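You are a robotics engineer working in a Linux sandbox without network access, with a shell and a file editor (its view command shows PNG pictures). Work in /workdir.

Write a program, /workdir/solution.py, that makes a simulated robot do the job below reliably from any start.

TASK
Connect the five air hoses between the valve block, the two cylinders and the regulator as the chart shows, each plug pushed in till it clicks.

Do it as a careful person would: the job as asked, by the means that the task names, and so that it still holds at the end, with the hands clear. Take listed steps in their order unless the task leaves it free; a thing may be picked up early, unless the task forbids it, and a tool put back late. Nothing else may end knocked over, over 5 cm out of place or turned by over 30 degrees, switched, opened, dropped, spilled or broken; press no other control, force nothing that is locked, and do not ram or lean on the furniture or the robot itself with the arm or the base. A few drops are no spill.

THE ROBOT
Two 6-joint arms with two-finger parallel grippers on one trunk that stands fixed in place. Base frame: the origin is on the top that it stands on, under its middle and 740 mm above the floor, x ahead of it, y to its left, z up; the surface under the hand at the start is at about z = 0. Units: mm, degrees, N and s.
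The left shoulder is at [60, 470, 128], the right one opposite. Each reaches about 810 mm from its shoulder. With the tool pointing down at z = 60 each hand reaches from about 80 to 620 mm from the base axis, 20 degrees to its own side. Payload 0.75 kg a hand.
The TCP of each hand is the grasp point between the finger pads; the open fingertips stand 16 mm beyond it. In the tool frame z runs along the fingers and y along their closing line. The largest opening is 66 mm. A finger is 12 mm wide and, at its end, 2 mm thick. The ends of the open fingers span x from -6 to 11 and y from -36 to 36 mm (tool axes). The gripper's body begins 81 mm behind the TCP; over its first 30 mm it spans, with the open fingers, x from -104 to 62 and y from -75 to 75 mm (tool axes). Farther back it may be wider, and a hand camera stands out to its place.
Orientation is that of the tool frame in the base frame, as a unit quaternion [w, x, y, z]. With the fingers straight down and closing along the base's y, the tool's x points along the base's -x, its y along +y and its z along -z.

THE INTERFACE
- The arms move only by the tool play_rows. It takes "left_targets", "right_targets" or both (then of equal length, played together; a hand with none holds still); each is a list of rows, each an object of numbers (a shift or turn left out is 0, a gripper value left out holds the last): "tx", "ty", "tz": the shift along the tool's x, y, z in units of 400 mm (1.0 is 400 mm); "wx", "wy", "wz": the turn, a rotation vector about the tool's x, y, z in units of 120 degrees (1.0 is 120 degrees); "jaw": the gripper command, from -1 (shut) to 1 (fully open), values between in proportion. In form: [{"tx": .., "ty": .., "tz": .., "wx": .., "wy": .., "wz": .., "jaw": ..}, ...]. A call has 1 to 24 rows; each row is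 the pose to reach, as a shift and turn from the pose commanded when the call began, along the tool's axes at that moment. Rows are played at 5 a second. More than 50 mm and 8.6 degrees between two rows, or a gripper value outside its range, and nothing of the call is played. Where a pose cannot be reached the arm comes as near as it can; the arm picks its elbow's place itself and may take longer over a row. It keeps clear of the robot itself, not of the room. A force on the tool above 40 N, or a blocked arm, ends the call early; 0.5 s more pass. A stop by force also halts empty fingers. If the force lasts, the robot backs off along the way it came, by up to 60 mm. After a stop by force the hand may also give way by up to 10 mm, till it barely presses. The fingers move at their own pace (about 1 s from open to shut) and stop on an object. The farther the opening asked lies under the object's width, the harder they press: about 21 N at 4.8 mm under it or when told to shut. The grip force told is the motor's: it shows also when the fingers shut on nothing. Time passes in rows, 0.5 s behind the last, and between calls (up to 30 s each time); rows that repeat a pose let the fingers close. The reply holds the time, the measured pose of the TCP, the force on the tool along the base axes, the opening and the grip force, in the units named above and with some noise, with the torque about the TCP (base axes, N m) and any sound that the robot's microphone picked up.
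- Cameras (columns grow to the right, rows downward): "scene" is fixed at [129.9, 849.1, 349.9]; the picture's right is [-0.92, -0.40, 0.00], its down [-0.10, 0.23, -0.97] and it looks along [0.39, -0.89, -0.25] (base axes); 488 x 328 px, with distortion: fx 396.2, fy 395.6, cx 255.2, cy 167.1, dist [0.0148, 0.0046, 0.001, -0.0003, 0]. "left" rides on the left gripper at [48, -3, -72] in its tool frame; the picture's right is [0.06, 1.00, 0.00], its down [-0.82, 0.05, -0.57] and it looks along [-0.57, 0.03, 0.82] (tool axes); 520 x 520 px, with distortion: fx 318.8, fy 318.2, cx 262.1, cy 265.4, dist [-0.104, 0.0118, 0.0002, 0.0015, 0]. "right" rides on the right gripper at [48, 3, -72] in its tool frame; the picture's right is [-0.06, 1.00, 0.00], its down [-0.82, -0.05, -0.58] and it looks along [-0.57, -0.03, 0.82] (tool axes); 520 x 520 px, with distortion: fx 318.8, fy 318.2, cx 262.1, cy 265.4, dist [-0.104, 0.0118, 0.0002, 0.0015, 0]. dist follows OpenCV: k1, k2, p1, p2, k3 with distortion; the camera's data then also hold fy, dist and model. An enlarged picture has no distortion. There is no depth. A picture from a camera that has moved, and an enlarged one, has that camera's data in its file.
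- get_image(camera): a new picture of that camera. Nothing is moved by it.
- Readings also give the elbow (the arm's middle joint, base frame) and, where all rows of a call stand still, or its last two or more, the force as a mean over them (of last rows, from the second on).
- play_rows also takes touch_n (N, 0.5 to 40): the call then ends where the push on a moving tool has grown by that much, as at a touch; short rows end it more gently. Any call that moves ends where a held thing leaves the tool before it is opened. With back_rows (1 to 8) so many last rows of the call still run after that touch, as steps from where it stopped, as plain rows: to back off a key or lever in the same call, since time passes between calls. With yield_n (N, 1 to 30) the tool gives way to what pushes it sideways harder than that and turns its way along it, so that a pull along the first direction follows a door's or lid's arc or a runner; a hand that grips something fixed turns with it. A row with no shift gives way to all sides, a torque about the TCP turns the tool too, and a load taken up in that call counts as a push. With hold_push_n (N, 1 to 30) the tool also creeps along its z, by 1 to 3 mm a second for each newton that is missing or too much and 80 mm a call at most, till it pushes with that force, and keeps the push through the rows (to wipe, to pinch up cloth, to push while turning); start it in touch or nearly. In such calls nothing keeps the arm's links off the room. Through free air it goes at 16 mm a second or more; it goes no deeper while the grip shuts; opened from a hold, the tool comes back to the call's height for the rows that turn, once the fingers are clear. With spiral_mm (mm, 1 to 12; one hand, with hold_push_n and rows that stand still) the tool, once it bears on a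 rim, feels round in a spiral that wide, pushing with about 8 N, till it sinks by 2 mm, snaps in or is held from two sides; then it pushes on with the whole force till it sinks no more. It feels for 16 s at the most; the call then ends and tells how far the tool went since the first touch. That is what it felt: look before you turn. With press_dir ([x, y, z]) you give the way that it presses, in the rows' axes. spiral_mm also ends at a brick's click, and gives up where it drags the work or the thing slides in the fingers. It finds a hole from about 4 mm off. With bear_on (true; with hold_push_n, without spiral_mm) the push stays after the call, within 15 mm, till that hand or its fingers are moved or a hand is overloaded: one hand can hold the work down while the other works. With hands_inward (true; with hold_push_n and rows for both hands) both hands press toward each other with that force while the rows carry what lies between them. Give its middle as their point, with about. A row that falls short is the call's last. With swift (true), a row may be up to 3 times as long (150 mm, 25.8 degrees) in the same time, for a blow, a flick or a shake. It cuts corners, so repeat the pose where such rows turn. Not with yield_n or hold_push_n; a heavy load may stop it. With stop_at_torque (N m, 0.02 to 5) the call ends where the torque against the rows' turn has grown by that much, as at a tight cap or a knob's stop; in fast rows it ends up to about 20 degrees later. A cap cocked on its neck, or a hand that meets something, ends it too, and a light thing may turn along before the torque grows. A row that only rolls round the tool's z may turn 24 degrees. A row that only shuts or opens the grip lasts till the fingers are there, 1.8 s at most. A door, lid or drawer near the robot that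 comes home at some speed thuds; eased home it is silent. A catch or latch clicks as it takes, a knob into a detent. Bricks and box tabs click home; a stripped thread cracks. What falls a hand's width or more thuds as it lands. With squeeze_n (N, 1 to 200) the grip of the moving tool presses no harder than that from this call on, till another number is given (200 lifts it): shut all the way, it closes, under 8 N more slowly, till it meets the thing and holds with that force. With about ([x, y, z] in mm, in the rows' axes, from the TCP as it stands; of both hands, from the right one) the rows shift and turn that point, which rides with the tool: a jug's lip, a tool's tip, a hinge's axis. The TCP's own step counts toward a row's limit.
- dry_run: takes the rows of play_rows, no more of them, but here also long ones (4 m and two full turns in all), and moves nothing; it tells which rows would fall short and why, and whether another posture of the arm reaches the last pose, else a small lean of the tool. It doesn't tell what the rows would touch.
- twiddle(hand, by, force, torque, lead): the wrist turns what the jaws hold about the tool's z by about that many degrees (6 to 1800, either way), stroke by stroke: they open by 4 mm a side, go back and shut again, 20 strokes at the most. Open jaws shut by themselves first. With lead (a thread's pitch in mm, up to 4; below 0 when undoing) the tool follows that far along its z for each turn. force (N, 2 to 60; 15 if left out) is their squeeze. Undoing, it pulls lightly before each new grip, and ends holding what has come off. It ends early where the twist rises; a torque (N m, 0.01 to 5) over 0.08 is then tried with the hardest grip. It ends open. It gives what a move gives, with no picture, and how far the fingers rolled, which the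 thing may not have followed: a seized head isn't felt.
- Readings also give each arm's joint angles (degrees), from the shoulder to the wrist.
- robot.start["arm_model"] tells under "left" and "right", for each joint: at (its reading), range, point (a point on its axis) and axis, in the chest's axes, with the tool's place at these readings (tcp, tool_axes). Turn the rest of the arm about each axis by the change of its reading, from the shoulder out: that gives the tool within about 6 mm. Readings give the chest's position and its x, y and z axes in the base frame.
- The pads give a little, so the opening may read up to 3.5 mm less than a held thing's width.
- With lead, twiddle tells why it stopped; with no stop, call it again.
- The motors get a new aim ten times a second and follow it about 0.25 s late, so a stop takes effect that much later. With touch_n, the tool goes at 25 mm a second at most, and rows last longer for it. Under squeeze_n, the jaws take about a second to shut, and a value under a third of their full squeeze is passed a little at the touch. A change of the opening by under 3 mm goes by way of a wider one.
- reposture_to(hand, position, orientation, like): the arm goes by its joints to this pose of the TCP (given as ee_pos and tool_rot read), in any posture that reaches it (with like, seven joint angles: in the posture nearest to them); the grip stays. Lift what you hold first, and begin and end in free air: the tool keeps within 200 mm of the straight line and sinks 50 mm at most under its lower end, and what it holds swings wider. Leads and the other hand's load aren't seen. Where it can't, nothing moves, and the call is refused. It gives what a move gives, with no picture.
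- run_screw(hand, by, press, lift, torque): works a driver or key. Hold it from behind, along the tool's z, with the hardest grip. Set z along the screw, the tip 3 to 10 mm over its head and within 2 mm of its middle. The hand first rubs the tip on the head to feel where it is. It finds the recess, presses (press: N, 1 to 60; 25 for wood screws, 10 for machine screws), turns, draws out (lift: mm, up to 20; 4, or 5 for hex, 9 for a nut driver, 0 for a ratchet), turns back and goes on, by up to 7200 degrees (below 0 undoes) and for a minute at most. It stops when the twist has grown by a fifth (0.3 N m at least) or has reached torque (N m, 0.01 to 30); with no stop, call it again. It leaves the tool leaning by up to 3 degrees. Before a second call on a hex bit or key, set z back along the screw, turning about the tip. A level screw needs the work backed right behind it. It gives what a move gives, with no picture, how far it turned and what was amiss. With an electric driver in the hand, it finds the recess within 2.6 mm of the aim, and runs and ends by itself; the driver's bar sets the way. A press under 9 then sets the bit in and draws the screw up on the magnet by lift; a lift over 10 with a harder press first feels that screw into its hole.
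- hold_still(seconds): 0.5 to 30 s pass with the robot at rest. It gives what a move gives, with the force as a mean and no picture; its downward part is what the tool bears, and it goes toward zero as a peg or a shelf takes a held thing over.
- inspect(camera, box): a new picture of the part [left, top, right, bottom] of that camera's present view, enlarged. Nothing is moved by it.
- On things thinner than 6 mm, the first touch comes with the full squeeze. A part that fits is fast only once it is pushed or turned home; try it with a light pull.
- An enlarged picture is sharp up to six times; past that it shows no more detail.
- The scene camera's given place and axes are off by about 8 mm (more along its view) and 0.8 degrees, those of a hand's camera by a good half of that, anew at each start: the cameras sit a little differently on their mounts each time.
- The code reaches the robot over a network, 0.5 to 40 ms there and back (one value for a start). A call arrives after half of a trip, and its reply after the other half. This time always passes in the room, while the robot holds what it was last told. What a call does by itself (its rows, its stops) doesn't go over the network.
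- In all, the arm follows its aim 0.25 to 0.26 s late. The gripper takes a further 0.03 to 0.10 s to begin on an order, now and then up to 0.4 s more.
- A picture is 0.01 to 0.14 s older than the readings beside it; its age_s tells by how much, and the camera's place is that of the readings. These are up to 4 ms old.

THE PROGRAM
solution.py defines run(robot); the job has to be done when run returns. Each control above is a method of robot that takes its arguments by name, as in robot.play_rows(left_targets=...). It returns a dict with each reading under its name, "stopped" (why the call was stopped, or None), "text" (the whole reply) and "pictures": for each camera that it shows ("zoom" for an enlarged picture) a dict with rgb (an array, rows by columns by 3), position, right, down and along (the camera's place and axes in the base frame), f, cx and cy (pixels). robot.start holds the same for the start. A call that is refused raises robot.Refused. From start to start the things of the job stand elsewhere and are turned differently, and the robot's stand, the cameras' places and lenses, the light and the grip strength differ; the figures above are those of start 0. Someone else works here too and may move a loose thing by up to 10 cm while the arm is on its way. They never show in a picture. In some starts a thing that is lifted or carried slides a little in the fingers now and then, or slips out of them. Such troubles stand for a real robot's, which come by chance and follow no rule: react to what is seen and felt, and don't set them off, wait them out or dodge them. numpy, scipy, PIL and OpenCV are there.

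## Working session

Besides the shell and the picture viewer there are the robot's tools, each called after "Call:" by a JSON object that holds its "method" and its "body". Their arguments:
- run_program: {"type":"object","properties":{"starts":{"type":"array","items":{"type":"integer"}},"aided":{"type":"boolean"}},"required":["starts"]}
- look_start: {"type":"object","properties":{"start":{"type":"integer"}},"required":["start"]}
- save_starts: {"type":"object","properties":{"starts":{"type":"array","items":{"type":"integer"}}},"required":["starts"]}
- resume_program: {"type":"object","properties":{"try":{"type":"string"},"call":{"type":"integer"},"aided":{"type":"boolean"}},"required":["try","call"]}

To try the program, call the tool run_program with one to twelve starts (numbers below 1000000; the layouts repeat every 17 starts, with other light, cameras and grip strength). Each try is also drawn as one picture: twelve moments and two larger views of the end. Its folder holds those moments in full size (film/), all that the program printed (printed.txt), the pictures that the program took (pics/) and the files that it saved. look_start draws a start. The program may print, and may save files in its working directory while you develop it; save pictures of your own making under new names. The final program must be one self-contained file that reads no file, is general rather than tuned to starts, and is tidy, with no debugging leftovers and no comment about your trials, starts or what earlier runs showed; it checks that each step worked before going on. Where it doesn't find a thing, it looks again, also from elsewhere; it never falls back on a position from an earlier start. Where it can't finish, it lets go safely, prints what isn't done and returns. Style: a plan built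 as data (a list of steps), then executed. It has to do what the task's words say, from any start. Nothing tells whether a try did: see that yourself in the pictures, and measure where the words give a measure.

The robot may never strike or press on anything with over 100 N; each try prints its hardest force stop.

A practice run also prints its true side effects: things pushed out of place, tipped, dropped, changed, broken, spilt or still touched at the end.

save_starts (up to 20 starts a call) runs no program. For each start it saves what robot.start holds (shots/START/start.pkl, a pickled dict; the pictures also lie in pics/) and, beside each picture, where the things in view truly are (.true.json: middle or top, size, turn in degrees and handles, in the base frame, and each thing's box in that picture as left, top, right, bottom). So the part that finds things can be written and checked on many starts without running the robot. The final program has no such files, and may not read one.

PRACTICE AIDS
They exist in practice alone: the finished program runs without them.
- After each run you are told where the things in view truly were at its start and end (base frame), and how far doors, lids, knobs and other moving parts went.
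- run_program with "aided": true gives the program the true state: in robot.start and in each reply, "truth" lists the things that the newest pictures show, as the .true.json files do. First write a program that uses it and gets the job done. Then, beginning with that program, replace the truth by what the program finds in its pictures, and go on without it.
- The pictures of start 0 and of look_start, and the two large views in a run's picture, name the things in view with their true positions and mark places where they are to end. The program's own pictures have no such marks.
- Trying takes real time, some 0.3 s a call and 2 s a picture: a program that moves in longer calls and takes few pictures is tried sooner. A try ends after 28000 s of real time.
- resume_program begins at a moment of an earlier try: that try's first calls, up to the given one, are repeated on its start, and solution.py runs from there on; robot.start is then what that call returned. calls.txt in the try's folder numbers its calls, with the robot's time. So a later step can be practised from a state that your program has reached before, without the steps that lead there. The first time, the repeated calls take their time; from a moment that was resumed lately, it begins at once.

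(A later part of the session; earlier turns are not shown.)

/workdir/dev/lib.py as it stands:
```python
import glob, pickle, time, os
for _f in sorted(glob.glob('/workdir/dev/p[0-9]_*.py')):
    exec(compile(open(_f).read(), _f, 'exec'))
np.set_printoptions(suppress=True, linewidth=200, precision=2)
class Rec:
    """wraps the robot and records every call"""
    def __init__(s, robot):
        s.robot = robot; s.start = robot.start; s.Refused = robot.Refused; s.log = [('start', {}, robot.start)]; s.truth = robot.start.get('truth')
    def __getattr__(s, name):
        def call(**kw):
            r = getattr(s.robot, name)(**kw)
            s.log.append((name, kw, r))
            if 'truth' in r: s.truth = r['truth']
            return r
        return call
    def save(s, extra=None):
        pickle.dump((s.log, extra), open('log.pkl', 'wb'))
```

```bash
cd /workdir; ls runs | tail -5; ls -la runs/015_start15 | head -20; wc -l dev/p*.py dev/tracer.py; cat dev/tracer.py
```

```text
014_start6
014_start7
014_start8
014_start9
015_start15
total 3012
drwxr-xr-x  4 agent agent    4096 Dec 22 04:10 .
drwxr-xr-x 29 agent agent    4096 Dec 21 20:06 ..
-rw-r--r--  1 agent agent  700960 Jan  1  1970 calls.txt
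drwxr-xr-x  2 agent agent    4096 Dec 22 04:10 film
-rw-r--r--  1 agent agent 1455916 Jan  1  1970 film.png
drwxr-xr-x  2 agent agent   16384 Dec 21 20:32 pics
-rw-r--r--  1 agent agent       0 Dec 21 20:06 printed.txt
-rw-r--r--  1 agent agent      69 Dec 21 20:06 solution.py
-rw-r--r--  1 agent agent  882423 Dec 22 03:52 trace.txt
  240 dev/p1_geom.py
  187 dev/p2_calib.py
  168 dev/p3_arm.py
  415 dev/p4_plugs.py
  185 dev/p5_plan.py
  461 dev/p6_job.py
   12 dev/plot.py
    9 dev/prep004.py
   96 dev/tracer.py
 1773 total
"""development wrapper: runs the job with tracing"""
import sys, traceback, functools
sys.path.insert(0,'/workdir/dev')
import lib
from lib import *
class Rec2:
    def __init__(s, robot):
        s.robot=robot; s.start=robot.start; s.Refused=robot.Refused; s.n=0; s.truth=robot.start.get('truth'); s.events=[]; s.last=robot.start; s.pics={}
    def __getattr__(s,name):
        def call(**kw):
            if len(s.pics)>420: raise RuntimeError('development limit')
            r=getattr(s.robot,name)(**kw); s.n+=1
            if 'truth' in r and r.get('pictures'): s.truth=r['truth']
            if name=='play_rows':
                s.last=r
                if r.get('heard') or r.get('stopped'): print(f'      [{s.n}] heard',r.get('heard'),'stopped',r.get('stopped'))
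            if name in('get_image','inspect'):
                p=list(r['pictures'].values())[0]
                s.pics[s.n]=dict({k:v for k,v in p.items() if k!='rgb'},png=cv2.imencode('.png',p['rgb'])[1],side=kw['camera'],truth=r.get('truth'))
            return r
        return call
R=None; JOB=None
def f1(v): return np.round(np.asarray(v,float),1).tolist()
def tplug(col,p):
    T=[t for t in (R.truth or []) if t['name']==col+' hose plug']
    if not T: return ''
    t=min(T,key=lambda t:np.linalg.norm(t['centre']-p)); return f"true {t['centre']} {wrap(t['yaw']+90):.0f} tilt {t['tilt']}"
def fp(p): return f"{p.colour} {f1(p.p)} {f1(angles_of(p.axis))}"
def wrapm(cls,name,after,before=None):
    f=getattr(cls,name)
    @functools.wraps(f)
    def g(*a,**k):
        if before: before(*a,**k)
        r=f(*a,**k); after(r,*a,**k); return r
    setattr(cls,name,g)
def st(a):
    t=a.target; return f"err {f1(a.pose.p-t.p)} {f1(np.degrees(to_rotvec(a.pose.R@t.R.T)))} F {f1(R.last[a.side+'_force'])} w {a.width}"
def look_after(v,a,box=None):
    v.n=R.n; R.pics[R.n].update(error=a.kinematics.error.copy(),bench=None if JOB.calibration.bench is None else JOB.calibration.bench.copy(),held=None if a.held is None else tuple(a.held))
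wrapm(Arm,'look',look_after)
wrapm(Calibration,'begin',lambda r,c,v:print('calib share',round(r,2),c.bench,{s:(len(c.sightings[s]),len(v[s])) for s in v},*[f1(k.error) for k in c.kinematics.values()]))
wrapm(Job,'distance_to_ports',lambda r,j,a:print('  ahead',a.side,round(r)))
def piv(r,j,s,col):
    n=s.view.n; R.pics[n].setdefault('found',[]).extend((tuple(p),x) for p,x,_ in r)
    print(f'  [{n}] view',' | '.join(f"{fp(p)} {x:.2f}" for p,x,_ in r))
wrapm(Job,'leads',piv)
def tp(p):
    T=[t for t in (R.truth or []) if t['name']==p.colour+' hose plug']
    if not T: return ''
    t=min(T,key=lambda t:np.linalg.norm(t['centre']-p.p)); d=np.linalg.norm(t['centre']-p.p)
    return f" TRUE {t['centre']} {t['yaw']+90} {t['tilt']}" if d>9 else ''
def f0(v): return ','.join(f'{x:.0f}' for x in v)
wrapm(Job,'examine',lambda r,j,p,v:print(f'#[{R.n}] {p.colour[:3]} '+('no view' if r is None else f"{f0(r.plug.p)} {f0(angles_of(r.plug.axis))}{'' if r.sure else ' UNSURE'}{tp(r.plug)}")))
wrapm(Job,'follow',lambda r,j,c:print('+ followed' if r else '+ follow failed'))
wrapm(Job,'plan',lambda r,j:print('#plan',*['+'.join(s[2]) for s in r[:-1]]))
wrapm(Job,'crossings',lambda r,j,c:print('#cross',*[f'{u[:3]}>{l[:3]}@{x:.0f}' for (u,l),x in r.items()]))
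def cg(r,j,find,hose,port,cl):
    H=holds_along(find.plug if find.sure else None,hose); print('  crowd',[(round(h.behind),round(crowding(cl,h),1)) for h in H[:7]],'hose z',f0(hose[::4,2]))
    print(f'+ >{port} {r.arm.side[0].upper()} {r.hold.kind}{r.hold.behind:.0f} c{crowding(cl,r.hold):.1f} p{np.degrees(np.arcsin(np.hypot(*r.pose.R[:2,2]))):.0f}')
wrapm(Job,'choose_grasp',cg)
wrapm(Job,'aim_grasp',lambda r,j,g,p:print(f'  aimed shift {f1(r[0].hold.p-g.hold.p)}'))
wrapm(Job,'lay_down',lambda r,j,a,p,c:print(f'+ [{R.n}] laid down {f0(p.p[:2])}'))
_fs=lib.find_seated_plug
def fs(sight,col,port,inw):
    d,s=_fs(sight,col,port,inw); p=Plug(col,port+inw*(d-PLUG_TIP),inw); R.pics[sight.view.n]['found']=[(tuple(p),s)]
    print('#' if s<.55 or d<11.9 else ' ',f'[{R.n}] seated {col} depth {d:.1f} share {s:.2f}',tplug(col,p.p)); return d,s
lib.find_seated_plug=fs
def grip_b(a,o,rows=1):
    if o==0: print(f'  [{R.n}] before shut',st(a),'z',f1(a.pose.p[2]))
wrapm(Arm,'grip',lambda r,a,o,rows=1:o==0 and print(f'  [{R.n}] shut',st(a),R.last[a.side+'_finger_force']),grip_b)
_fh=lib.find_held_plug
def fh(view,like,guess):
    p,s=_fh(view,like,guess); h=in_tool(view.tool,p); g=in_tool(view.tool,guess); R.pics[view.n]['found']=[(tuple(p),s)]; R.pics[view.n]['colour']=p.colour
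    print(f'  [{R.n}] held {f1(h.p)} {np.degrees(np.arctan2(h.axis[2],-h.axis[0])):.1f} was {f1(g.p)} {np.degrees(np.arctan2(g.axis[2],-g.axis[0])):.1f} share {s:.2f} room {fp(p)}',tplug(p.colour,p.p)); return p,s
lib.find_held_plug=fh
wrapm(Job,'press',lambda r,j,a,p,ro,o,F:print(f'    [{R.n}] press {F} depth {j.depth_in(a,p):.1f}',st(a)))
ERR=[]
wrapm(Arm,'send',lambda r,a,aims:ERR.append(f1(a.pose.p-a.target.p)))
wrapm(Arm,'creep',lambda r,a,*k:print(f'    [{R.n}] crept',*ERR,'bias',f1(np.degrees(a.bias))),lambda *a:ERR.clear())
wrapm(Job,'line_up',lambda r,j,a,p:print(f'  lined up {p} roll {r} elbow {np.degrees(a.q[2]):.0f} bench',j.calibration.bench))
_init=Job.__init__
def init(s,robot):
    global JOB; _init(s,robot); JOB=s
Job.__init__=init
def run(robot):
    global R
    R=Rec2(robot); t=time.process_time()
    out=sys.stdout; sys.stdout=open('trace.txt','w')
    try: lib.run(R)
    except Exception: traceback.print_exc(file=sys.stdout); traceback.print_exc(file=out)
    finally:
        sys.stdout.close(); sys.stdout=out; T=open('trace.txt').read()
        print(T.strip().split('\n')[-1][:200],'| setbacks',T.count('Setback'),'tugs',T.count('laid down'),'line-ups',T.count('lined up'),'pops',T.count('heard pop'))
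        tab={a.side:(a.eye.table,a.eye.fingers) for a in JOB.arms if a.eye}
        pickle.dump((robot.start,R.pics,tab),open('log.pkl','wb'))
        print('calls',R.n,'pics',len(R.pics),'time',R.last['time_s'],'cpu',round(time.process_time()-t))
```

```bash
cd /workdir; cat dev/p6_job.py
```

```text
# ---------------------------------------------------------------- the job

# Views for the calibration, as the left arm takes them: distance from the ports, y, z, yaw, pitch, roll.
SURVEY = [(165, 300, 130, 0, 15, 0), (125, 240, 85, -25, 30, 10), (145, 180, 150, 15, 5, 0),
          (120, 140, 80, 20, 30, -10), (175, 90, 120, 0, 20, -25), (115, 40, 80, -15, 30, -10),
          (175, 20, 85, 15, 30, 5), (125, 100, 110, -30, 25, 15)]
# What the opening may read with nothing but the wanted part between the fingers.
WIDTHS = {"sleeve": (14.0, 17.3), "ferrule": (2.0, 17.3), "hose": (2.0, 9.0)}
ATTEMPTS = 12  # for each hose in each round
ROUNDS = 4

Find = namedtuple("Find", "plug sure sights")  # a loose plug, whether it was clearly seen, and close sights of it


class Job:
    def __init__(self, robot):
        self.arms = [Arm(robot, side) for side in SIDES]
        self.calibration = Calibration({arm.side: arm.kinematics for arm in self.arms})
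        self.bench = Bench(self.calibration)
        self.expected = {}  # where to look first for each hose's loose plugs
        self.failed = []  # places where a grasp came to nothing
        self.moved = dict.fromkeys(CHART, 0)  # how often a hose's next plug was laid elsewhere
        self.checked = set()  # ports seen to be connected since a hand last touched anything

    def use(self, arm):
        for other in self.arms:
            if other is not arm:
                other.park()
        return arm

    def go_to_view(self, spot, distance, yaw=0.0):
        """Brings a hand over a spot; gives its arm, or None if neither reaches."""
        views = [(plan_view(arm, self.bench, spot, distance, yaw), arm) for arm in self.arms]
        _, choice = cheapest((cost + 1.5 * arm.parked, (arm, pose)) for (cost, pose), arm in views)
        if choice is None:
            return None
        arm, pose = choice
        try:
            self.use(arm).travel(pose)
        except Setback as setback:
            print(f"A view is left out: {setback}")
            return None
        return arm

    # ---- finding the bench

    def distance_to_ports(self, arm):
        """Roughly how far ahead the ports are, seen from a safe height."""
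        places = []
        for x, y, z, pitch in [(290, 150, 170, 25), (290, 40, 170, 25), (310, 260, 150, 25), (330, 100, 140, 15),
                               (250, 100, 200, 10), (340, 60, 170, 35)]:
            arm.travel(Pose(np.array([x, arm.sign * y, z], float), tool_axes(0, pitch)))
            view = arm.look()
            places += [hole_place(view, hole) for hole in find_holes(view.rgb)]
            if len(places) >= 5:
                return np.median(places, axis=0)[0]
        raise Setback("the ports are not in sight")

    def calibrate(self):
        views = {arm.side: [] for arm in self.arms}
        for shift in (-30, 25, -85):
            for arm in self.arms:
                ahead = self.distance_to_ports(self.use(arm))
                for distance, y, z, yaw, pitch, roll in SURVEY:
                    pose = Pose(np.array([ahead - distance, arm.sign * y + shift, z]),
                                tool_axes(arm.sign * yaw, pitch, arm.sign * roll))
                    if arm.strain(pose) < np.inf:
                        arm.travel(pose)
                        views[arm.side].append(arm.look())
            if self.calibration.begin(views) > 0.7:
                for arm in self.arms:
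                    arm.eye = Eye(views[arm.side])
                return
        raise Setback("the ports seen do not make up the bench")

    # ---- planning

    def survey(self):
        """Sights of the whole table from high up."""
        spots = self.bench.place([(-235, y, 0) for y in range(300, -401, -140)])
        arms = (self.go_to_view(spot, 215.0) for spot in spots[::1 if self.arms[1].parked else -1])
        return [arm.see() for arm in arms if arm is not None]

    def crossings(self, colours):
        """For each pair (upper, lower) of loose hoses, how far ahead they cross that way."""
        sights, hoses, ahead = self.survey(), [], {}
        for colour in colours:
            plugs = [plug for plug, _, _ in best_apart([lead for sight in sights for lead in self.leads(sight, colour)])[:2]]
            hoses += [(colour, trace_from(sights, plug, 0.55 * HOSE_LENGTH, 25.0)[0]) for plug in plugs]
            if plugs:
                self.expected[colour] = np.mean([plug.p for plug in plugs], axis=0)
        for upper, lower, place in find_crossings(sights, hoses):
            ahead[upper, lower] = max(ahead.get((upper, lower), 0.0), place[0])
        return ahead

    def plan(self):
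        """The steps that are left. A hose that lies on another near its plugs comes before that one."""
        waiting = [colour for colour in CHART if self.bench.open_ports(colour)]
        loose = [colour for colour in waiting if len(self.bench.open_ports(colour)) == 2]
        ahead, steps = self.crossings(loose) if len(loose) > 1 else {}, []
        while waiting:
            colour = min(waiting, key=lambda lower: sum(ahead.get((upper, lower), 0) > ahead.get((lower, upper), 0)
                                                        for upper in waiting))
            waiting.remove(colour)
            steps.append((Job.connect, colour, [port for port in CHART[colour] if port != LAST_PORT]))
        return steps + [(Job.connect, colour_of(LAST_PORT), CHART[colour_of(LAST_PORT)]), (Job.check,)]

    # ---- finding plugs

    def leads(self, sight, colour):
        """What looks like a loose plug in a sight: (plug, how sure, view)."""
        for port in self.bench.connected & set(CHART[colour]):
            seated = self.bench.seated(colour, port)
            paint_over(sight.likeness[colour], sight.view, seated.p + FERRULE_END * seated.axis,
                       seated.p + (SLEEVE_HALF + 1) * seated.axis, SLEEVE_RADIUS + 1.5, np.nan)
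        return [(plug, sureness, sight.view) for plug, sureness in find_plugs(sight, colour, self.bench)]

    def scan(self, colour):
        """Yields sights of the table, outward from where a hose's loose plugs are expected."""
        middle = np.mean([self.bench.port(port) for port in CHART[colour]], axis=0) - self.bench.inward * 90
        cells = self.bench.place([(x, y, LYING_HEIGHT) for x in range(-370, 0, 30) for y in range(-570, 451, 30)])
        unseen, yaw = cells[self.bench.may_lie(cells)], (0.0, 30.0, -30.0)[len(self.failed) % 3]
        while len(unseen):
            spot = unseen[np.linalg.norm(unseen - self.expected.get(colour, middle), axis=1).argmin()]
            unseen = unseen[np.linalg.norm(unseen - spot, axis=1) > 45]
            arm = self.go_to_view(spot, 150.0, yaw)
            if arm is not None:
                sight = arm.see()
                corners = sight.view.project(unseen[:, None] + 25 * direction(np.arange(0.0, 360, 90), 0.0))
                unseen = unseen[np.isnan(sample(sight.unseen, corners)).any(1) | (sight.view.depth(unseen) > 340)]
                yield sight

    def examine(self, plug, view):
        """Looks closely, from three places, at what seems to be a plug."""
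        arm = self.go_to_view(plug.p - 15 * plug.axis, 105.0, np.clip(yaw_of(plug.axis), -30, 30))
        if arm is None:
            return None
        middle, sights = arm.target, []
        for shift in ((0, 26, 0), (0, -26, 0), (45, 0, 15)):
            pose = shifted(middle, middle.R @ shift)
            arm.move(pose if arm.strain(pose) < np.inf and self.bench.clears(pose, 8) else middle, rest=1)
            sights.append(arm.see())
        near = [lead for lead in self.leads(sights[0], plug.colour) + self.leads(sights[2], plug.colour)
                if np.linalg.norm(lead[0].p[:2] - plug.p[:2]) < 35]
        fits = [locate_plug(sights, view, seen) for seen, _, view in best_apart(near)[:2] + [(plug, 0.0, view)]]
        best, sureness = max(fits, key=lambda fit: fit[1] - np.linalg.norm(fit[0].p[:2] - plug.p[:2]) / 100)
        sure = sureness > 0.45 and self.bench.has_room_for(best) and self.bench.gap(best.p) > 3
        return Find(best if sure else plug, sure, sights)

    def follow(self, colour):
        """Follows a hose from its connected plug to the other end."""
        sights = self.survey()
        for port in self.bench.connected & set(CHART[colour]):
            hose, _ = trace_from(sights, self.bench.seated(colour, port), HOSE_LENGTH)
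            if len(hose) * TRACE_STEP > 0.7 * HOSE_LENGTH:
                end = Plug(colour, hose[-3], unit(hose[-3] - hose[-8]))
                return self.examine(end, min((sight.view for sight in sights), key=lambda view: abs(view.pose.p[1] - end.p[1])))
        return None

    def search(self, colour, port):
        """Finds the loose plug for a port: of two, the one on that port's side."""
        wanted = len(self.bench.open_ports(colour))
        leftward = np.sign(2 * PORT_ROW[port] - sum(PORT_ROW[end] for end in CHART[colour]))
        leads, rejected, patience = [], [], 3
        for count, sight in enumerate(self.scan(colour)):
            leads = best_apart([lead for lead in leads + self.leads(sight, colour)
                                if all(np.linalg.norm(lead[0].p - place) > 12 for place in rejected)])
            patience -= bool(leads)
            if len(leads) >= wanted and (wanted == 1 or leads[1][1] > 0.5) or leads and patience < 0:
                for plug, _, view in sorted(leads[:wanted], key=lambda lead: 60 * self.failures_near(lead[0].p, 30)
                                            - leftward * self.bench.local(lead[0].p)[1]):
                    find = self.examine(plug, view)
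                    if find and find.sure:
                        return find
                    rejected.append(plug.p)
            find = self.follow(colour) if count == 3 and wanted == 1 else None
            if find:
                return find
        self.failed.append(self.bench.port(port))
        raise Setback(f"no loose {colour} plug is in sight")

    def failures_near(self, place, distance):
        return sum(np.linalg.norm(place - other) < distance for other in self.failed)

    # ---- handling plugs

    def choose_grasp(self, find, hose, port, clutter):
        """The best grasp: on the sleeve to connect the plug, or farther back to lay it elsewhere first."""
        options = []
        for hold in holds_along(find.plug if find.sure else None, hose):
            extra = crowding(clutter, hold) + 4 * self.failures_near(hold.p, 9)
            if hold.kind != "sleeve":
                extra += 2.5 + 2 * self.moved[find.plug.colour] + abs(hold.behind - 35) / 30
            for arm in self.arms:
                cost, pose = plan_grasp(arm, self.bench, hold)
                if pose is not None and hold.kind == "sleeve":
                    cost += plan_insertion(arm, self.bench, in_tool(pose, find.plug), port)[0]
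                options.append((cost + extra + 0.3 * arm.parked, Grasp(arm, hold, pose)))
        _, grasp = cheapest(options)
        if grasp is None:
            self.failed.append(find.plug.p)
            raise Setback(f"no arm can take the {find.plug.colour} plug")
        return grasp

    def aim_grasp(self, grasp, plug):
        """Looks again from over the grasp; gives the grasp, set right, and what it is to hold."""
        arm, hold, pose = grasp
        self.use(arm).travel(backed(pose, HOVER))
        sight = arm.see()
        shifts = np.outer(np.linspace(-5, 5, 21), unit(np.cross(UP, hold.axis)))
        points = hold.p + shifts[:, None] + np.outer(np.linspace(-14, 14, 15), hold.axis)
        showing = np.nan_to_num(sample(sight.odds[plug.colour], sight.view.project(points))).mean(1)
        if showing.max() < -0.2:
            raise Setback(f"the {plug.colour} hose is not where it was seen")
        if hold.kind == "hose":
            shift = shifts[(showing - np.linalg.norm(shifts, axis=1) / 30).argmax()]
        else:
            seen, (sureness,) = confirm_plug([sight], plug, near_plug(plug, 0.5, 0.02))
            shift = (seen.p - plug.p) * (sureness > 0.5)
        held = Plug(plug.colour, (plug.p if hold.kind == "sleeve" else hold.p) + shift, hold.axis)
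        return Grasp(arm, hold._replace(p=hold.p + shift), shifted(pose, shift * [1, 1, 0])), held

    def close_on(self, grasp, held):
        """Comes down with the fingers shut, so that they part the hoses above, and then takes hold."""
        arm, hold, pose = grasp
        self.checked.clear()
        arm.grip(2.0)
        arm.move(backed(pose, 45), step=12)
        arm.creep(backed(pose, 21), 12, 2.5)
        arm.grip(OPENING[hold.kind])
        if arm.creep(pose, 7, 1.2) > 4.5:
            raise Setback(f"something keeps the fingers from the {held.colour} plug")
        arm.held = in_tool(arm.pose, held)
        arm.grip(0, rows=2)
        if not WIDTHS[hold.kind][0] < arm.width < WIDTHS[hold.kind][1]:
            self.let_go(arm)
            raise Setback(f"the fingers did not close on the {held.colour} {hold.kind} alone")

    def lift(self, arm):
        """Draws a plug out from under the ports and lifts it."""
        plug, pose = in_room(arm.target, arm.held), arm.target
        back = -self.bench.inward * max(self.bench.local(plug.p)[0] + PLUG_TIP + 45, 0.0)
        arm.move(shifted(pose, 6 * UP), shifted(pose, back + 10 * UP),
                 shifted(pose, back + max(75 - plug.p[2], 20) * UP), step=12)

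    def lay_down(self, arm, place, clearance):
        _, roll = plan_holding(arm, self.bench, arm.held, place, 12)
        if roll is not None:
            pose = holding(arm.held, place, roll)
            over = shifted(pose, UP * max(arm.target.p[2] - pose.p[2], clearance))
            arm.move(shifted(arm.target, UP * (over.p[2] - arm.target.p[2])), over, pose, step=10, rest=1)
        self.expected[place.colour] = in_room(arm.pose, arm.held).p
        self.let_go(arm)

    def let_go(self, arm):
        arm.held = None
        arm.grip(max(arm.width + 11, OPENING["hose"]), rows=2)
        arm.move(backed(arm.target, 30), step=10)
        arm.move(raised(arm.target))
        arm.grip(FULL_OPENING)

    def measure_held(self, arm):
        """Updates where the plug sits in the fingers; gives how far its tip has shifted there."""
        view = arm.look((150, 130, 370, 350))
        plug, share = find_held_plug(view, arm.eye, in_room(view.tool, arm.held))
        if share < 0.5 or not WIDTHS["sleeve"][0] < arm.width < WIDTHS["sleeve"][1]:
            raise Setback(f"the {arm.held.colour} plug is not well held")
        before, arm.held = arm.held, in_tool(view.tool, plug)
        return np.linalg.norm(arm.held.p - before.p + PLUG_TIP * (arm.held.axis - before.axis))

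    def at_port(self, arm, port, depth, roll, offset=0.0):
        return shifted(holding(arm.held, self.bench.seated(arm.held.colour, port, depth), roll), offset)

    def depth_in(self, arm, port):
        plug = in_room(arm.pose, arm.held)
        return (plug.p + PLUG_TIP * plug.axis - self.bench.port(port)) @ self.bench.inward

    def line_up(self, arm, port):
        """Brings the held plug in front of a port and looks at both; gives the roll to hold it at."""
        for _ in range(3):
            _, roll = plan_insertion(arm, self.bench, arm.held, port)
            if roll is None:
                raise Setback(f"the plug sits too askew in the fingers for port {port}")
            pose = self.at_port(arm, port, -28.0, roll)
            if np.linalg.norm(pose.p - arm.target.p) > 30:
                arm.move(shifted(pose, 30 * UP - 14 * self.bench.inward), step=20)
            arm.move(pose, step=8, rest=1)
            view = arm.look()
            if self.calibration.match(arm.side, view, find_holes(view.rgb), 3.0):
                self.calibration.fit()
            if self.measure_held(arm) < 4.0:
                break
        return roll

    def press(self, arm, port, roll, offset, force):
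        pose = self.at_port(arm, port, min(self.depth_in(arm, port) + 2.0, HOME_DEPTH + 2), roll, offset)
        arm.push(pose, in_room(arm.pose, arm.held).p, force * self.bench.inward)

    def push_home(self, arm, port, roll, offset=0.0):
        """Pushes ever harder, and once more after the click; tells whether there was one."""
        since = len(arm.heard)

        def clicked():
            return any(sound in arm.heard[since:] for sound in ("snap", "click"))

        for force in (6.0, 12.0, 17.0, 22.0, 27.0, 31.0, 34.0):
            self.press(arm, port, roll, offset, force)
            if clicked():
                self.press(arm, port, roll, offset, 12.0)
                break
            if force > 10 and not 3.5 < self.depth_in(arm, port) < HOME_DEPTH + 6:  # on the rim, or past the port
                break
        return clicked()

    def insert(self, arm, port):
        inward, sideways = self.bench.inward, np.cross(UP, self.bench.inward)
        for offset in (0 * UP, 0 * UP, 1.8 * UP, -1.8 * UP, 1.8 * sideways, -1.8 * sideways):
            roll = self.line_up(arm, port)
            if arm.creep(self.at_port(arm, port, -3.0, roll, offset), 6.3, 0.8) > 3.0:
                raise Setback(f"something holds the hand back from port {port}")
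            arm.creep(self.at_port(arm, port, 4.0, roll, offset), 3.6, 1.0, inward)
            if self.push_home(arm, port, roll, offset):
                self.bench.connected.add(port)
                arm.relax()
                self.let_go(arm)
                return
            arm.move(self.at_port(arm, port, -20.0, roll, offset), step=4)
        raise Setback(f"the plug does not click into port {port}")

    def recover(self):
        """Lays down what a hand may still hold, clear of the ports, and opens both hands."""
        for arm in self.arms:
            if arm.held is not None and arm.width > 2.5:
                plug = in_room(arm.pose, arm.held)
                spot = plug.p - self.bench.inward * max(self.bench.local(plug.p)[0] + 80, 0.0)
                self.lay_down(arm, Plug(plug.colour, np.r_[spot[:2], LYING_HEIGHT + 2], unit(plug.axis * [1, 1, 0])), 5.0)
            elif arm.jaw < 1:
                self.let_go(arm)

    def connect_next(self, colour, port):
        """Connects a plug to a port, or lays it where it can be taken better."""
        find = self.search(colour, port)
        self.expected[colour] = find.plug.p
        hose, _ = trace_from(find.sights, find.plug, 150.0)
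        clutter = Clutter(find.sights, find.plug, hose)
        grasp = self.choose_grasp(find, hose, port, clutter)
        self.failed.append(grasp.hold.p)
        grasp, held = self.aim_grasp(grasp, find.plug)
        self.close_on(grasp, held)
        if grasp.hold.kind == "sleeve":
            self.lift(grasp.arm)
            self.insert(grasp.arm, port)
            self.failed.clear()
            self.moved[colour] = 0
            self.expect_beside(colour, port)
            print(f"The {colour} plug clicked into port {port}.")
        else:
            place = plan_clear_place(grasp.arm, self.bench, grasp.hold, port, clutter, 45.0 + 20 * min(self.moved[colour], 3))
            if place is None:
                raise Setback(f"there is no better place for the {colour} plug")
            self.moved[colour] += 1
            self.lay_down(grasp.arm, place, 12.0)
            self.failed.pop()

    def expect_beside(self, colour, port):
        """A hose drags its other plug along to somewhere beside the port."""
        other = self.bench.port(next(end for end in CHART[colour] if end != port))
        self.expected[colour] = self.bench.port(port) + 75 * unit(other - self.bench.port(port)) - 65 * self.bench.inward

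    def connect(self, colour, ports):
        for _ in range(ATTEMPTS):
            try:
                self.recover()
                if any("pop" in arm.heard for arm in self.arms):
                    self.check()
                waiting = [port for port in ports if port not in self.bench.connected]
                if not waiting:
                    return
                self.connect_next(colour, waiting[0])
            except Setback as setback:
                print(f"Setback with the {colour} hose: {setback}")

    # ---- checking

    def seated_depth(self, colour, port):
        """How deep the hose's plug is seen to be in a port, by the best of some views; None if it is not there."""
        depths = []
        for yaw in (0.0, 40.0, -40.0):
            arm = self.go_to_view(self.bench.seated(colour, port).p, 70.0, yaw)
            if arm is not None:
                depth, sureness = find_seated_plug(arm.see(), colour, self.bench.port(port), self.bench.inward)
                depths += [depth] * int(sureness > 0.45)
            if max(depths, default=0.0) > LATCHED_DEPTH:
                break
        return max(depths, default=None)

    def reseat(self, plug, port):
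        """Takes a plug that sticks out of its port and pushes it home."""
        hold = holds_along(plug, [])[0]
        _, grasp = cheapest((cost, Grasp(arm, hold, pose)) for arm in self.arms
                            for cost, pose in [plan_grasp(arm, self.bench, hold)])
        if grasp is None:
            raise Setback(f"the plug in port {port} gives no grasp")
        arm = self.use(grasp.arm)
        arm.travel(backed(grasp.pose, HOVER))
        self.close_on(grasp, plug)
        self.push_home(arm, port, plan_insertion(arm, self.bench, arm.held, port)[1] or 0.0)
        self.bench.connected.add(port)
        arm.relax()
        self.let_go(arm)

    def check(self):
        """Looks at each connected port; a plug that is not home is pushed in or counts as loose."""
        self.recover()
        for arm in self.arms:
            arm.heard = ""
        for port in PORT_ROW:
            if port in self.bench.connected - self.checked:
                colour = colour_of(port)
                depth = self.seated_depth(colour, port)
                if depth is not None and depth > LATCHED_DEPTH:
                    self.checked.add(port)
                    continue
                print(f"The {colour} plug is not home in port {port}.")
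                self.bench.connected.remove(port)
                self.expected[colour] = self.bench.port(port) - 50 * self.bench.inward
                if depth is not None:
                    self.reseat(self.bench.seated(colour, port, depth), port)

    def clear_hands(self):
        self.recover()
        for arm in self.arms:
            arm.park()

    def report(self):
        missing = [f"{colour} to {port}" for colour in CHART for port in CHART[colour] if port not in self.checked]
        print("Not done: " + ", ".join(missing) + "." if missing else "All five hoses are connected.")


def execute(job, steps):
    """Carries out (method, arguments...) steps; tells whether all went without a setback."""
    smooth = True
    for step, *arguments in steps:
        try:
            step(job, *arguments)
        except Setback as setback:
            print(f"Setback: {setback}")
            smooth = False
    return smooth


def run(robot):
    job = Job(robot)
    if any(execute(job, [(Job.calibrate,)]) for _ in range(2)):
        for _ in range(ROUNDS):
            execute(job, job.plan())
            if len(job.checked) == len(PORT_ROW):
                break
    execute(job, [(Job.clear_hands,), (Job.report,)])
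```

```bash
cd /workdir; cat dev/tr.sh; wc -l runs/015_start15/trace.txt; dev/tr.sh 015_start15 | head -70 | cut -c1-260
```

```text
#!/bin/bash
# compact trace; plain successes are shortened
for d in "$@"; do echo "== $d"; python3 - /workdir/runs/$d/trace.txt <<'P'
import sys,re
out=['']
for l in open(sys.argv[1]):
    l=l.rstrip()
    m=re.match(r'\s+\[(\d+)\] press ([\d.]+) depth ([-\d.]+)',l)
    if m:
        if float(m[2])==12 and not out[-1].endswith('SNAP') and float(m[3])<4: out[-1]+=f' RIM{m[3]}'
        if float(m[2])>=31: out[-1]+=f' {float(m[2]):.0f}:{m[3]}'
        continue
    m=re.match(r'\s+\[(\d+)\] heard (\w+) stopped (.*)',l)
    if m: out[-1]+=('' if m[2]=='snap' and m[3]=='None' else f' [{m[1]}]{m[2].upper()}')+('' if m[3]=='None' else ' STOP '+m[3][:90]); continue
    m=re.match(r'\s+\[(\d+)\] shut .* w ([\d.]+)',l)
    if m: out[-1]+='' if 14.8<float(m[2])<16.2 else f' w{m[2]}'; continue
    m=re.match(r'\s+\[(\d+)\] held (\[.*?\]) ([-\d.]+) was .* share ([\d.]+)',l)
    if m: out[-1]+='' if 22<float(m[3])<38 and float(m[4])>.68 else f' [{m[1]}]held{m[3]}/s{m[4]}'; continue
    if 'clicked' in l: out[-1]+=' OK'; continue
    if l.startswith('+'): out[-1]+=l[1:].replace('sleeve0 c0.0 p30','').replace('sleeve0','s'); continue
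    if l.startswith(' '): continue
    if l.startswith('calib'): l=l[:40]
    if l.startswith('Setback with'): out[-1]+=' !'+l.split(': ',1)[1][:70]; continue
    out.append(l.lstrip('#')[:150])
ok=re.compile(r'^\[\d+\] \w+ [-\d,]+ [-\d,]+ >(\w+) ([LR]) (s c[01].\d p(25|30|35))? OK$')
line=''
for l in out[1:]:
    m=ok.match(l)
    if m: line+=f'{m[1]}{m[2].lower()} '; continue
    print(line+l); line=''
P
done
13860 runs/015_start15/trace.txt
== 015_start15
calib share 0.96 [509.18  48.03   0.46] 
cross bla>gre@317 yel>red@392
plan P1+4 P2+3 F2+1 F1+2 OUT OUT+IN
P1r 4r [155] gre 398,-105,6 -5,1 >P2 R  [171]held29.6/s0.68 OK
[201] gre 485,-39,9 38,0 >3 R hose36 c0.0 p30 w5.1 [217] laid down 391,-61
[226] gre 415,-36,9 45,-2 >3 R  31:12.2 34:14.5 OK
F2l 1l F1l [404] red 468,216,8 -5,-1 >2 L s c1.2 p40 !something keeps the fingers from the red plug
[431] red 480,204,8 -15,-0 >2 L hose36 c0.6 p25 w4.5 [455] laid down 404,196
[464] red 446,188,8 -22,-0 >2 L s c0.0 p25 !something holds the hand back from port 2 [501] laid down 428,103
[510] red 427,106,9 -27,-5 >2 L s c0.0 p25 !something keeps the fingers from the red plug
[541] red 423,102,9 -33,-6 >2 L s c0.0 p25 !something keeps the fingers from the red plug
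[572] red 422,101,10 -35,-7 >2 L hose36 c0.0 p25 !something keeps the fingers from the red plug
[603] red 419,100,10 -37,-8 >2 L s c0.0 p25 !something keeps the fingers from the red plug
[634] red 419,100,10 -38,-9 >2 L ferrule22 c0.0 p25 !something keeps the fingers from the red plug
[665] red 418,98,10 -39,-9 >2 L hose48 c0.0 p25 !something keeps the fingers from the red plug
[696] red 414,98,10 -42,-10 >2 L s c0.0 p25 !something keeps the fingers from the red plug
[727] red 413,98,10 -43,-10 >2 L hose60 c0.3 p25 !something keeps the fingers from the red plug
[759] blu 375,-343,8 3,-0 >OUT R s c0.0 p31 OK
[801] blu 407,-221,7 37,0 >IN R hose36 c0.0 p25 w4.8 [817] laid down 337,-259
[826] blu 373,-203,8 56,0 >IN R s c0.1 p25 OK [867]NONE STOP stopped in row 9 (right hand): the force on the tool passed its limit at 48 N (the reading
A view is left out: stopped in row 9 (right hand): the force on the tool passed its limit at 48 N (the readings are from after the stop); the commande
 [876] seated green depth 11.2 share 0.91 true [495.0, 45.0, 44.0] 1 tilt 92
 [878] seated green depth 11.3 share 0.91 true [495.0, 45.0, 44.0] 1 tilt 92
 [880] seated green depth 11.5 share 0.91 true [495.0, 45.0, 44.0] 1 tilt 92
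The green plug is not home in port 3.
Setback: something keeps the fingers from the green plug
plan P2+3 F1+2 OUT+IN
[910] gre 495,48,44 2,2 >3 L s c0.5 p30 !something keeps the fingers from the green plug
[941] gre 494,48,44 2,2 >3 L hose36 c0.0 p30 !something keeps the fingers from the green plug
[972] gre 495,47,44 3,2 >3 L ferrule22 c0.0 p30 !something keeps the fingers from the green plug
[1003] gre 495,48,44 2,3 >3 L hose48 c0.0 p35 !something keeps the fingers from the green plug
[1034] gre 494,47,45 3,2 >3 R hose60 c0.0 p35 w4.8 [1055]POP [1059] laid down 370,37
 [1064] seated yellow depth 11.7 share 0.66 true [495.0, 225.0, 45.0] -1 tilt 91
[1086] gre 417,64,9 43,0 >3 L s c0.0 p31 !something keeps the fingers from the green plug
[1118] gre 418,65,8 44,1 >3 R hose36 c0.0 p30 w5.1 [1140] laid down 333,15
[1149] gre 352,52,8 60,1 >3 L s c0.0 p26 !something keeps the fingers from the green plug
A view is left out: the left arm did not get where it was sent
A view is left out: the left arm did not get where it was sent
A view is left out: the left arm did not get where it was sent
A view is left out: the left arm did not get where it was sent
A view is left out: the left arm did not get where it was sent
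A view is left out: the left arm did not get where it was sent
A view is left out: the left arm did not get where it was sent
A view is left out: the left arm did not get where it was sent
A view is left out: the left arm did not get where it was sent
A view is left out: the left arm did not get where it was sent
A view is left out: the left arm did not get where it was sent
A view is left out: the left arm did not get where it was sent
A view is left out: the left arm did not get where it was sent
A view is left out: the left arm did not get where it was sent
A view is left out: the left arm did not get where it was sent
A view is left out: the left arm did not get where it was sent
A view is left out: the left arm did not get where it was sent
A view is left out: the left arm did not get where it was sent
A view is left out: the left arm did not get where it was sent
A view is left out: the left arm did not get where it was sent
A view is left out: the left arm did not get where it was sent
A view is left out: the left arm did not get where it was sent
A view is left out: the left arm did not get where it was sent
A view is left out: the left arm did not get where it was sent
A view is left out: the left arm did not get where it was sent
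A view is left out: the left arm did not get where it was sent
A view is left out: the left arm did not get where it was sent
A view is left out: the left arm did not get where it was sent
A view is left out: the left arm did not get where it was sent
A view is left out: the left arm did not get where it was sent
A view is left out: the left arm did not get where it was sent
A view is left out: the left arm did not get where it was sent
A view is left out: the left arm did not get where it was sentTraceback (most recent call last):
  File "<stdin>", line 27, in <module>
BrokenPipeError: [Errno 32] Broken pipe
```

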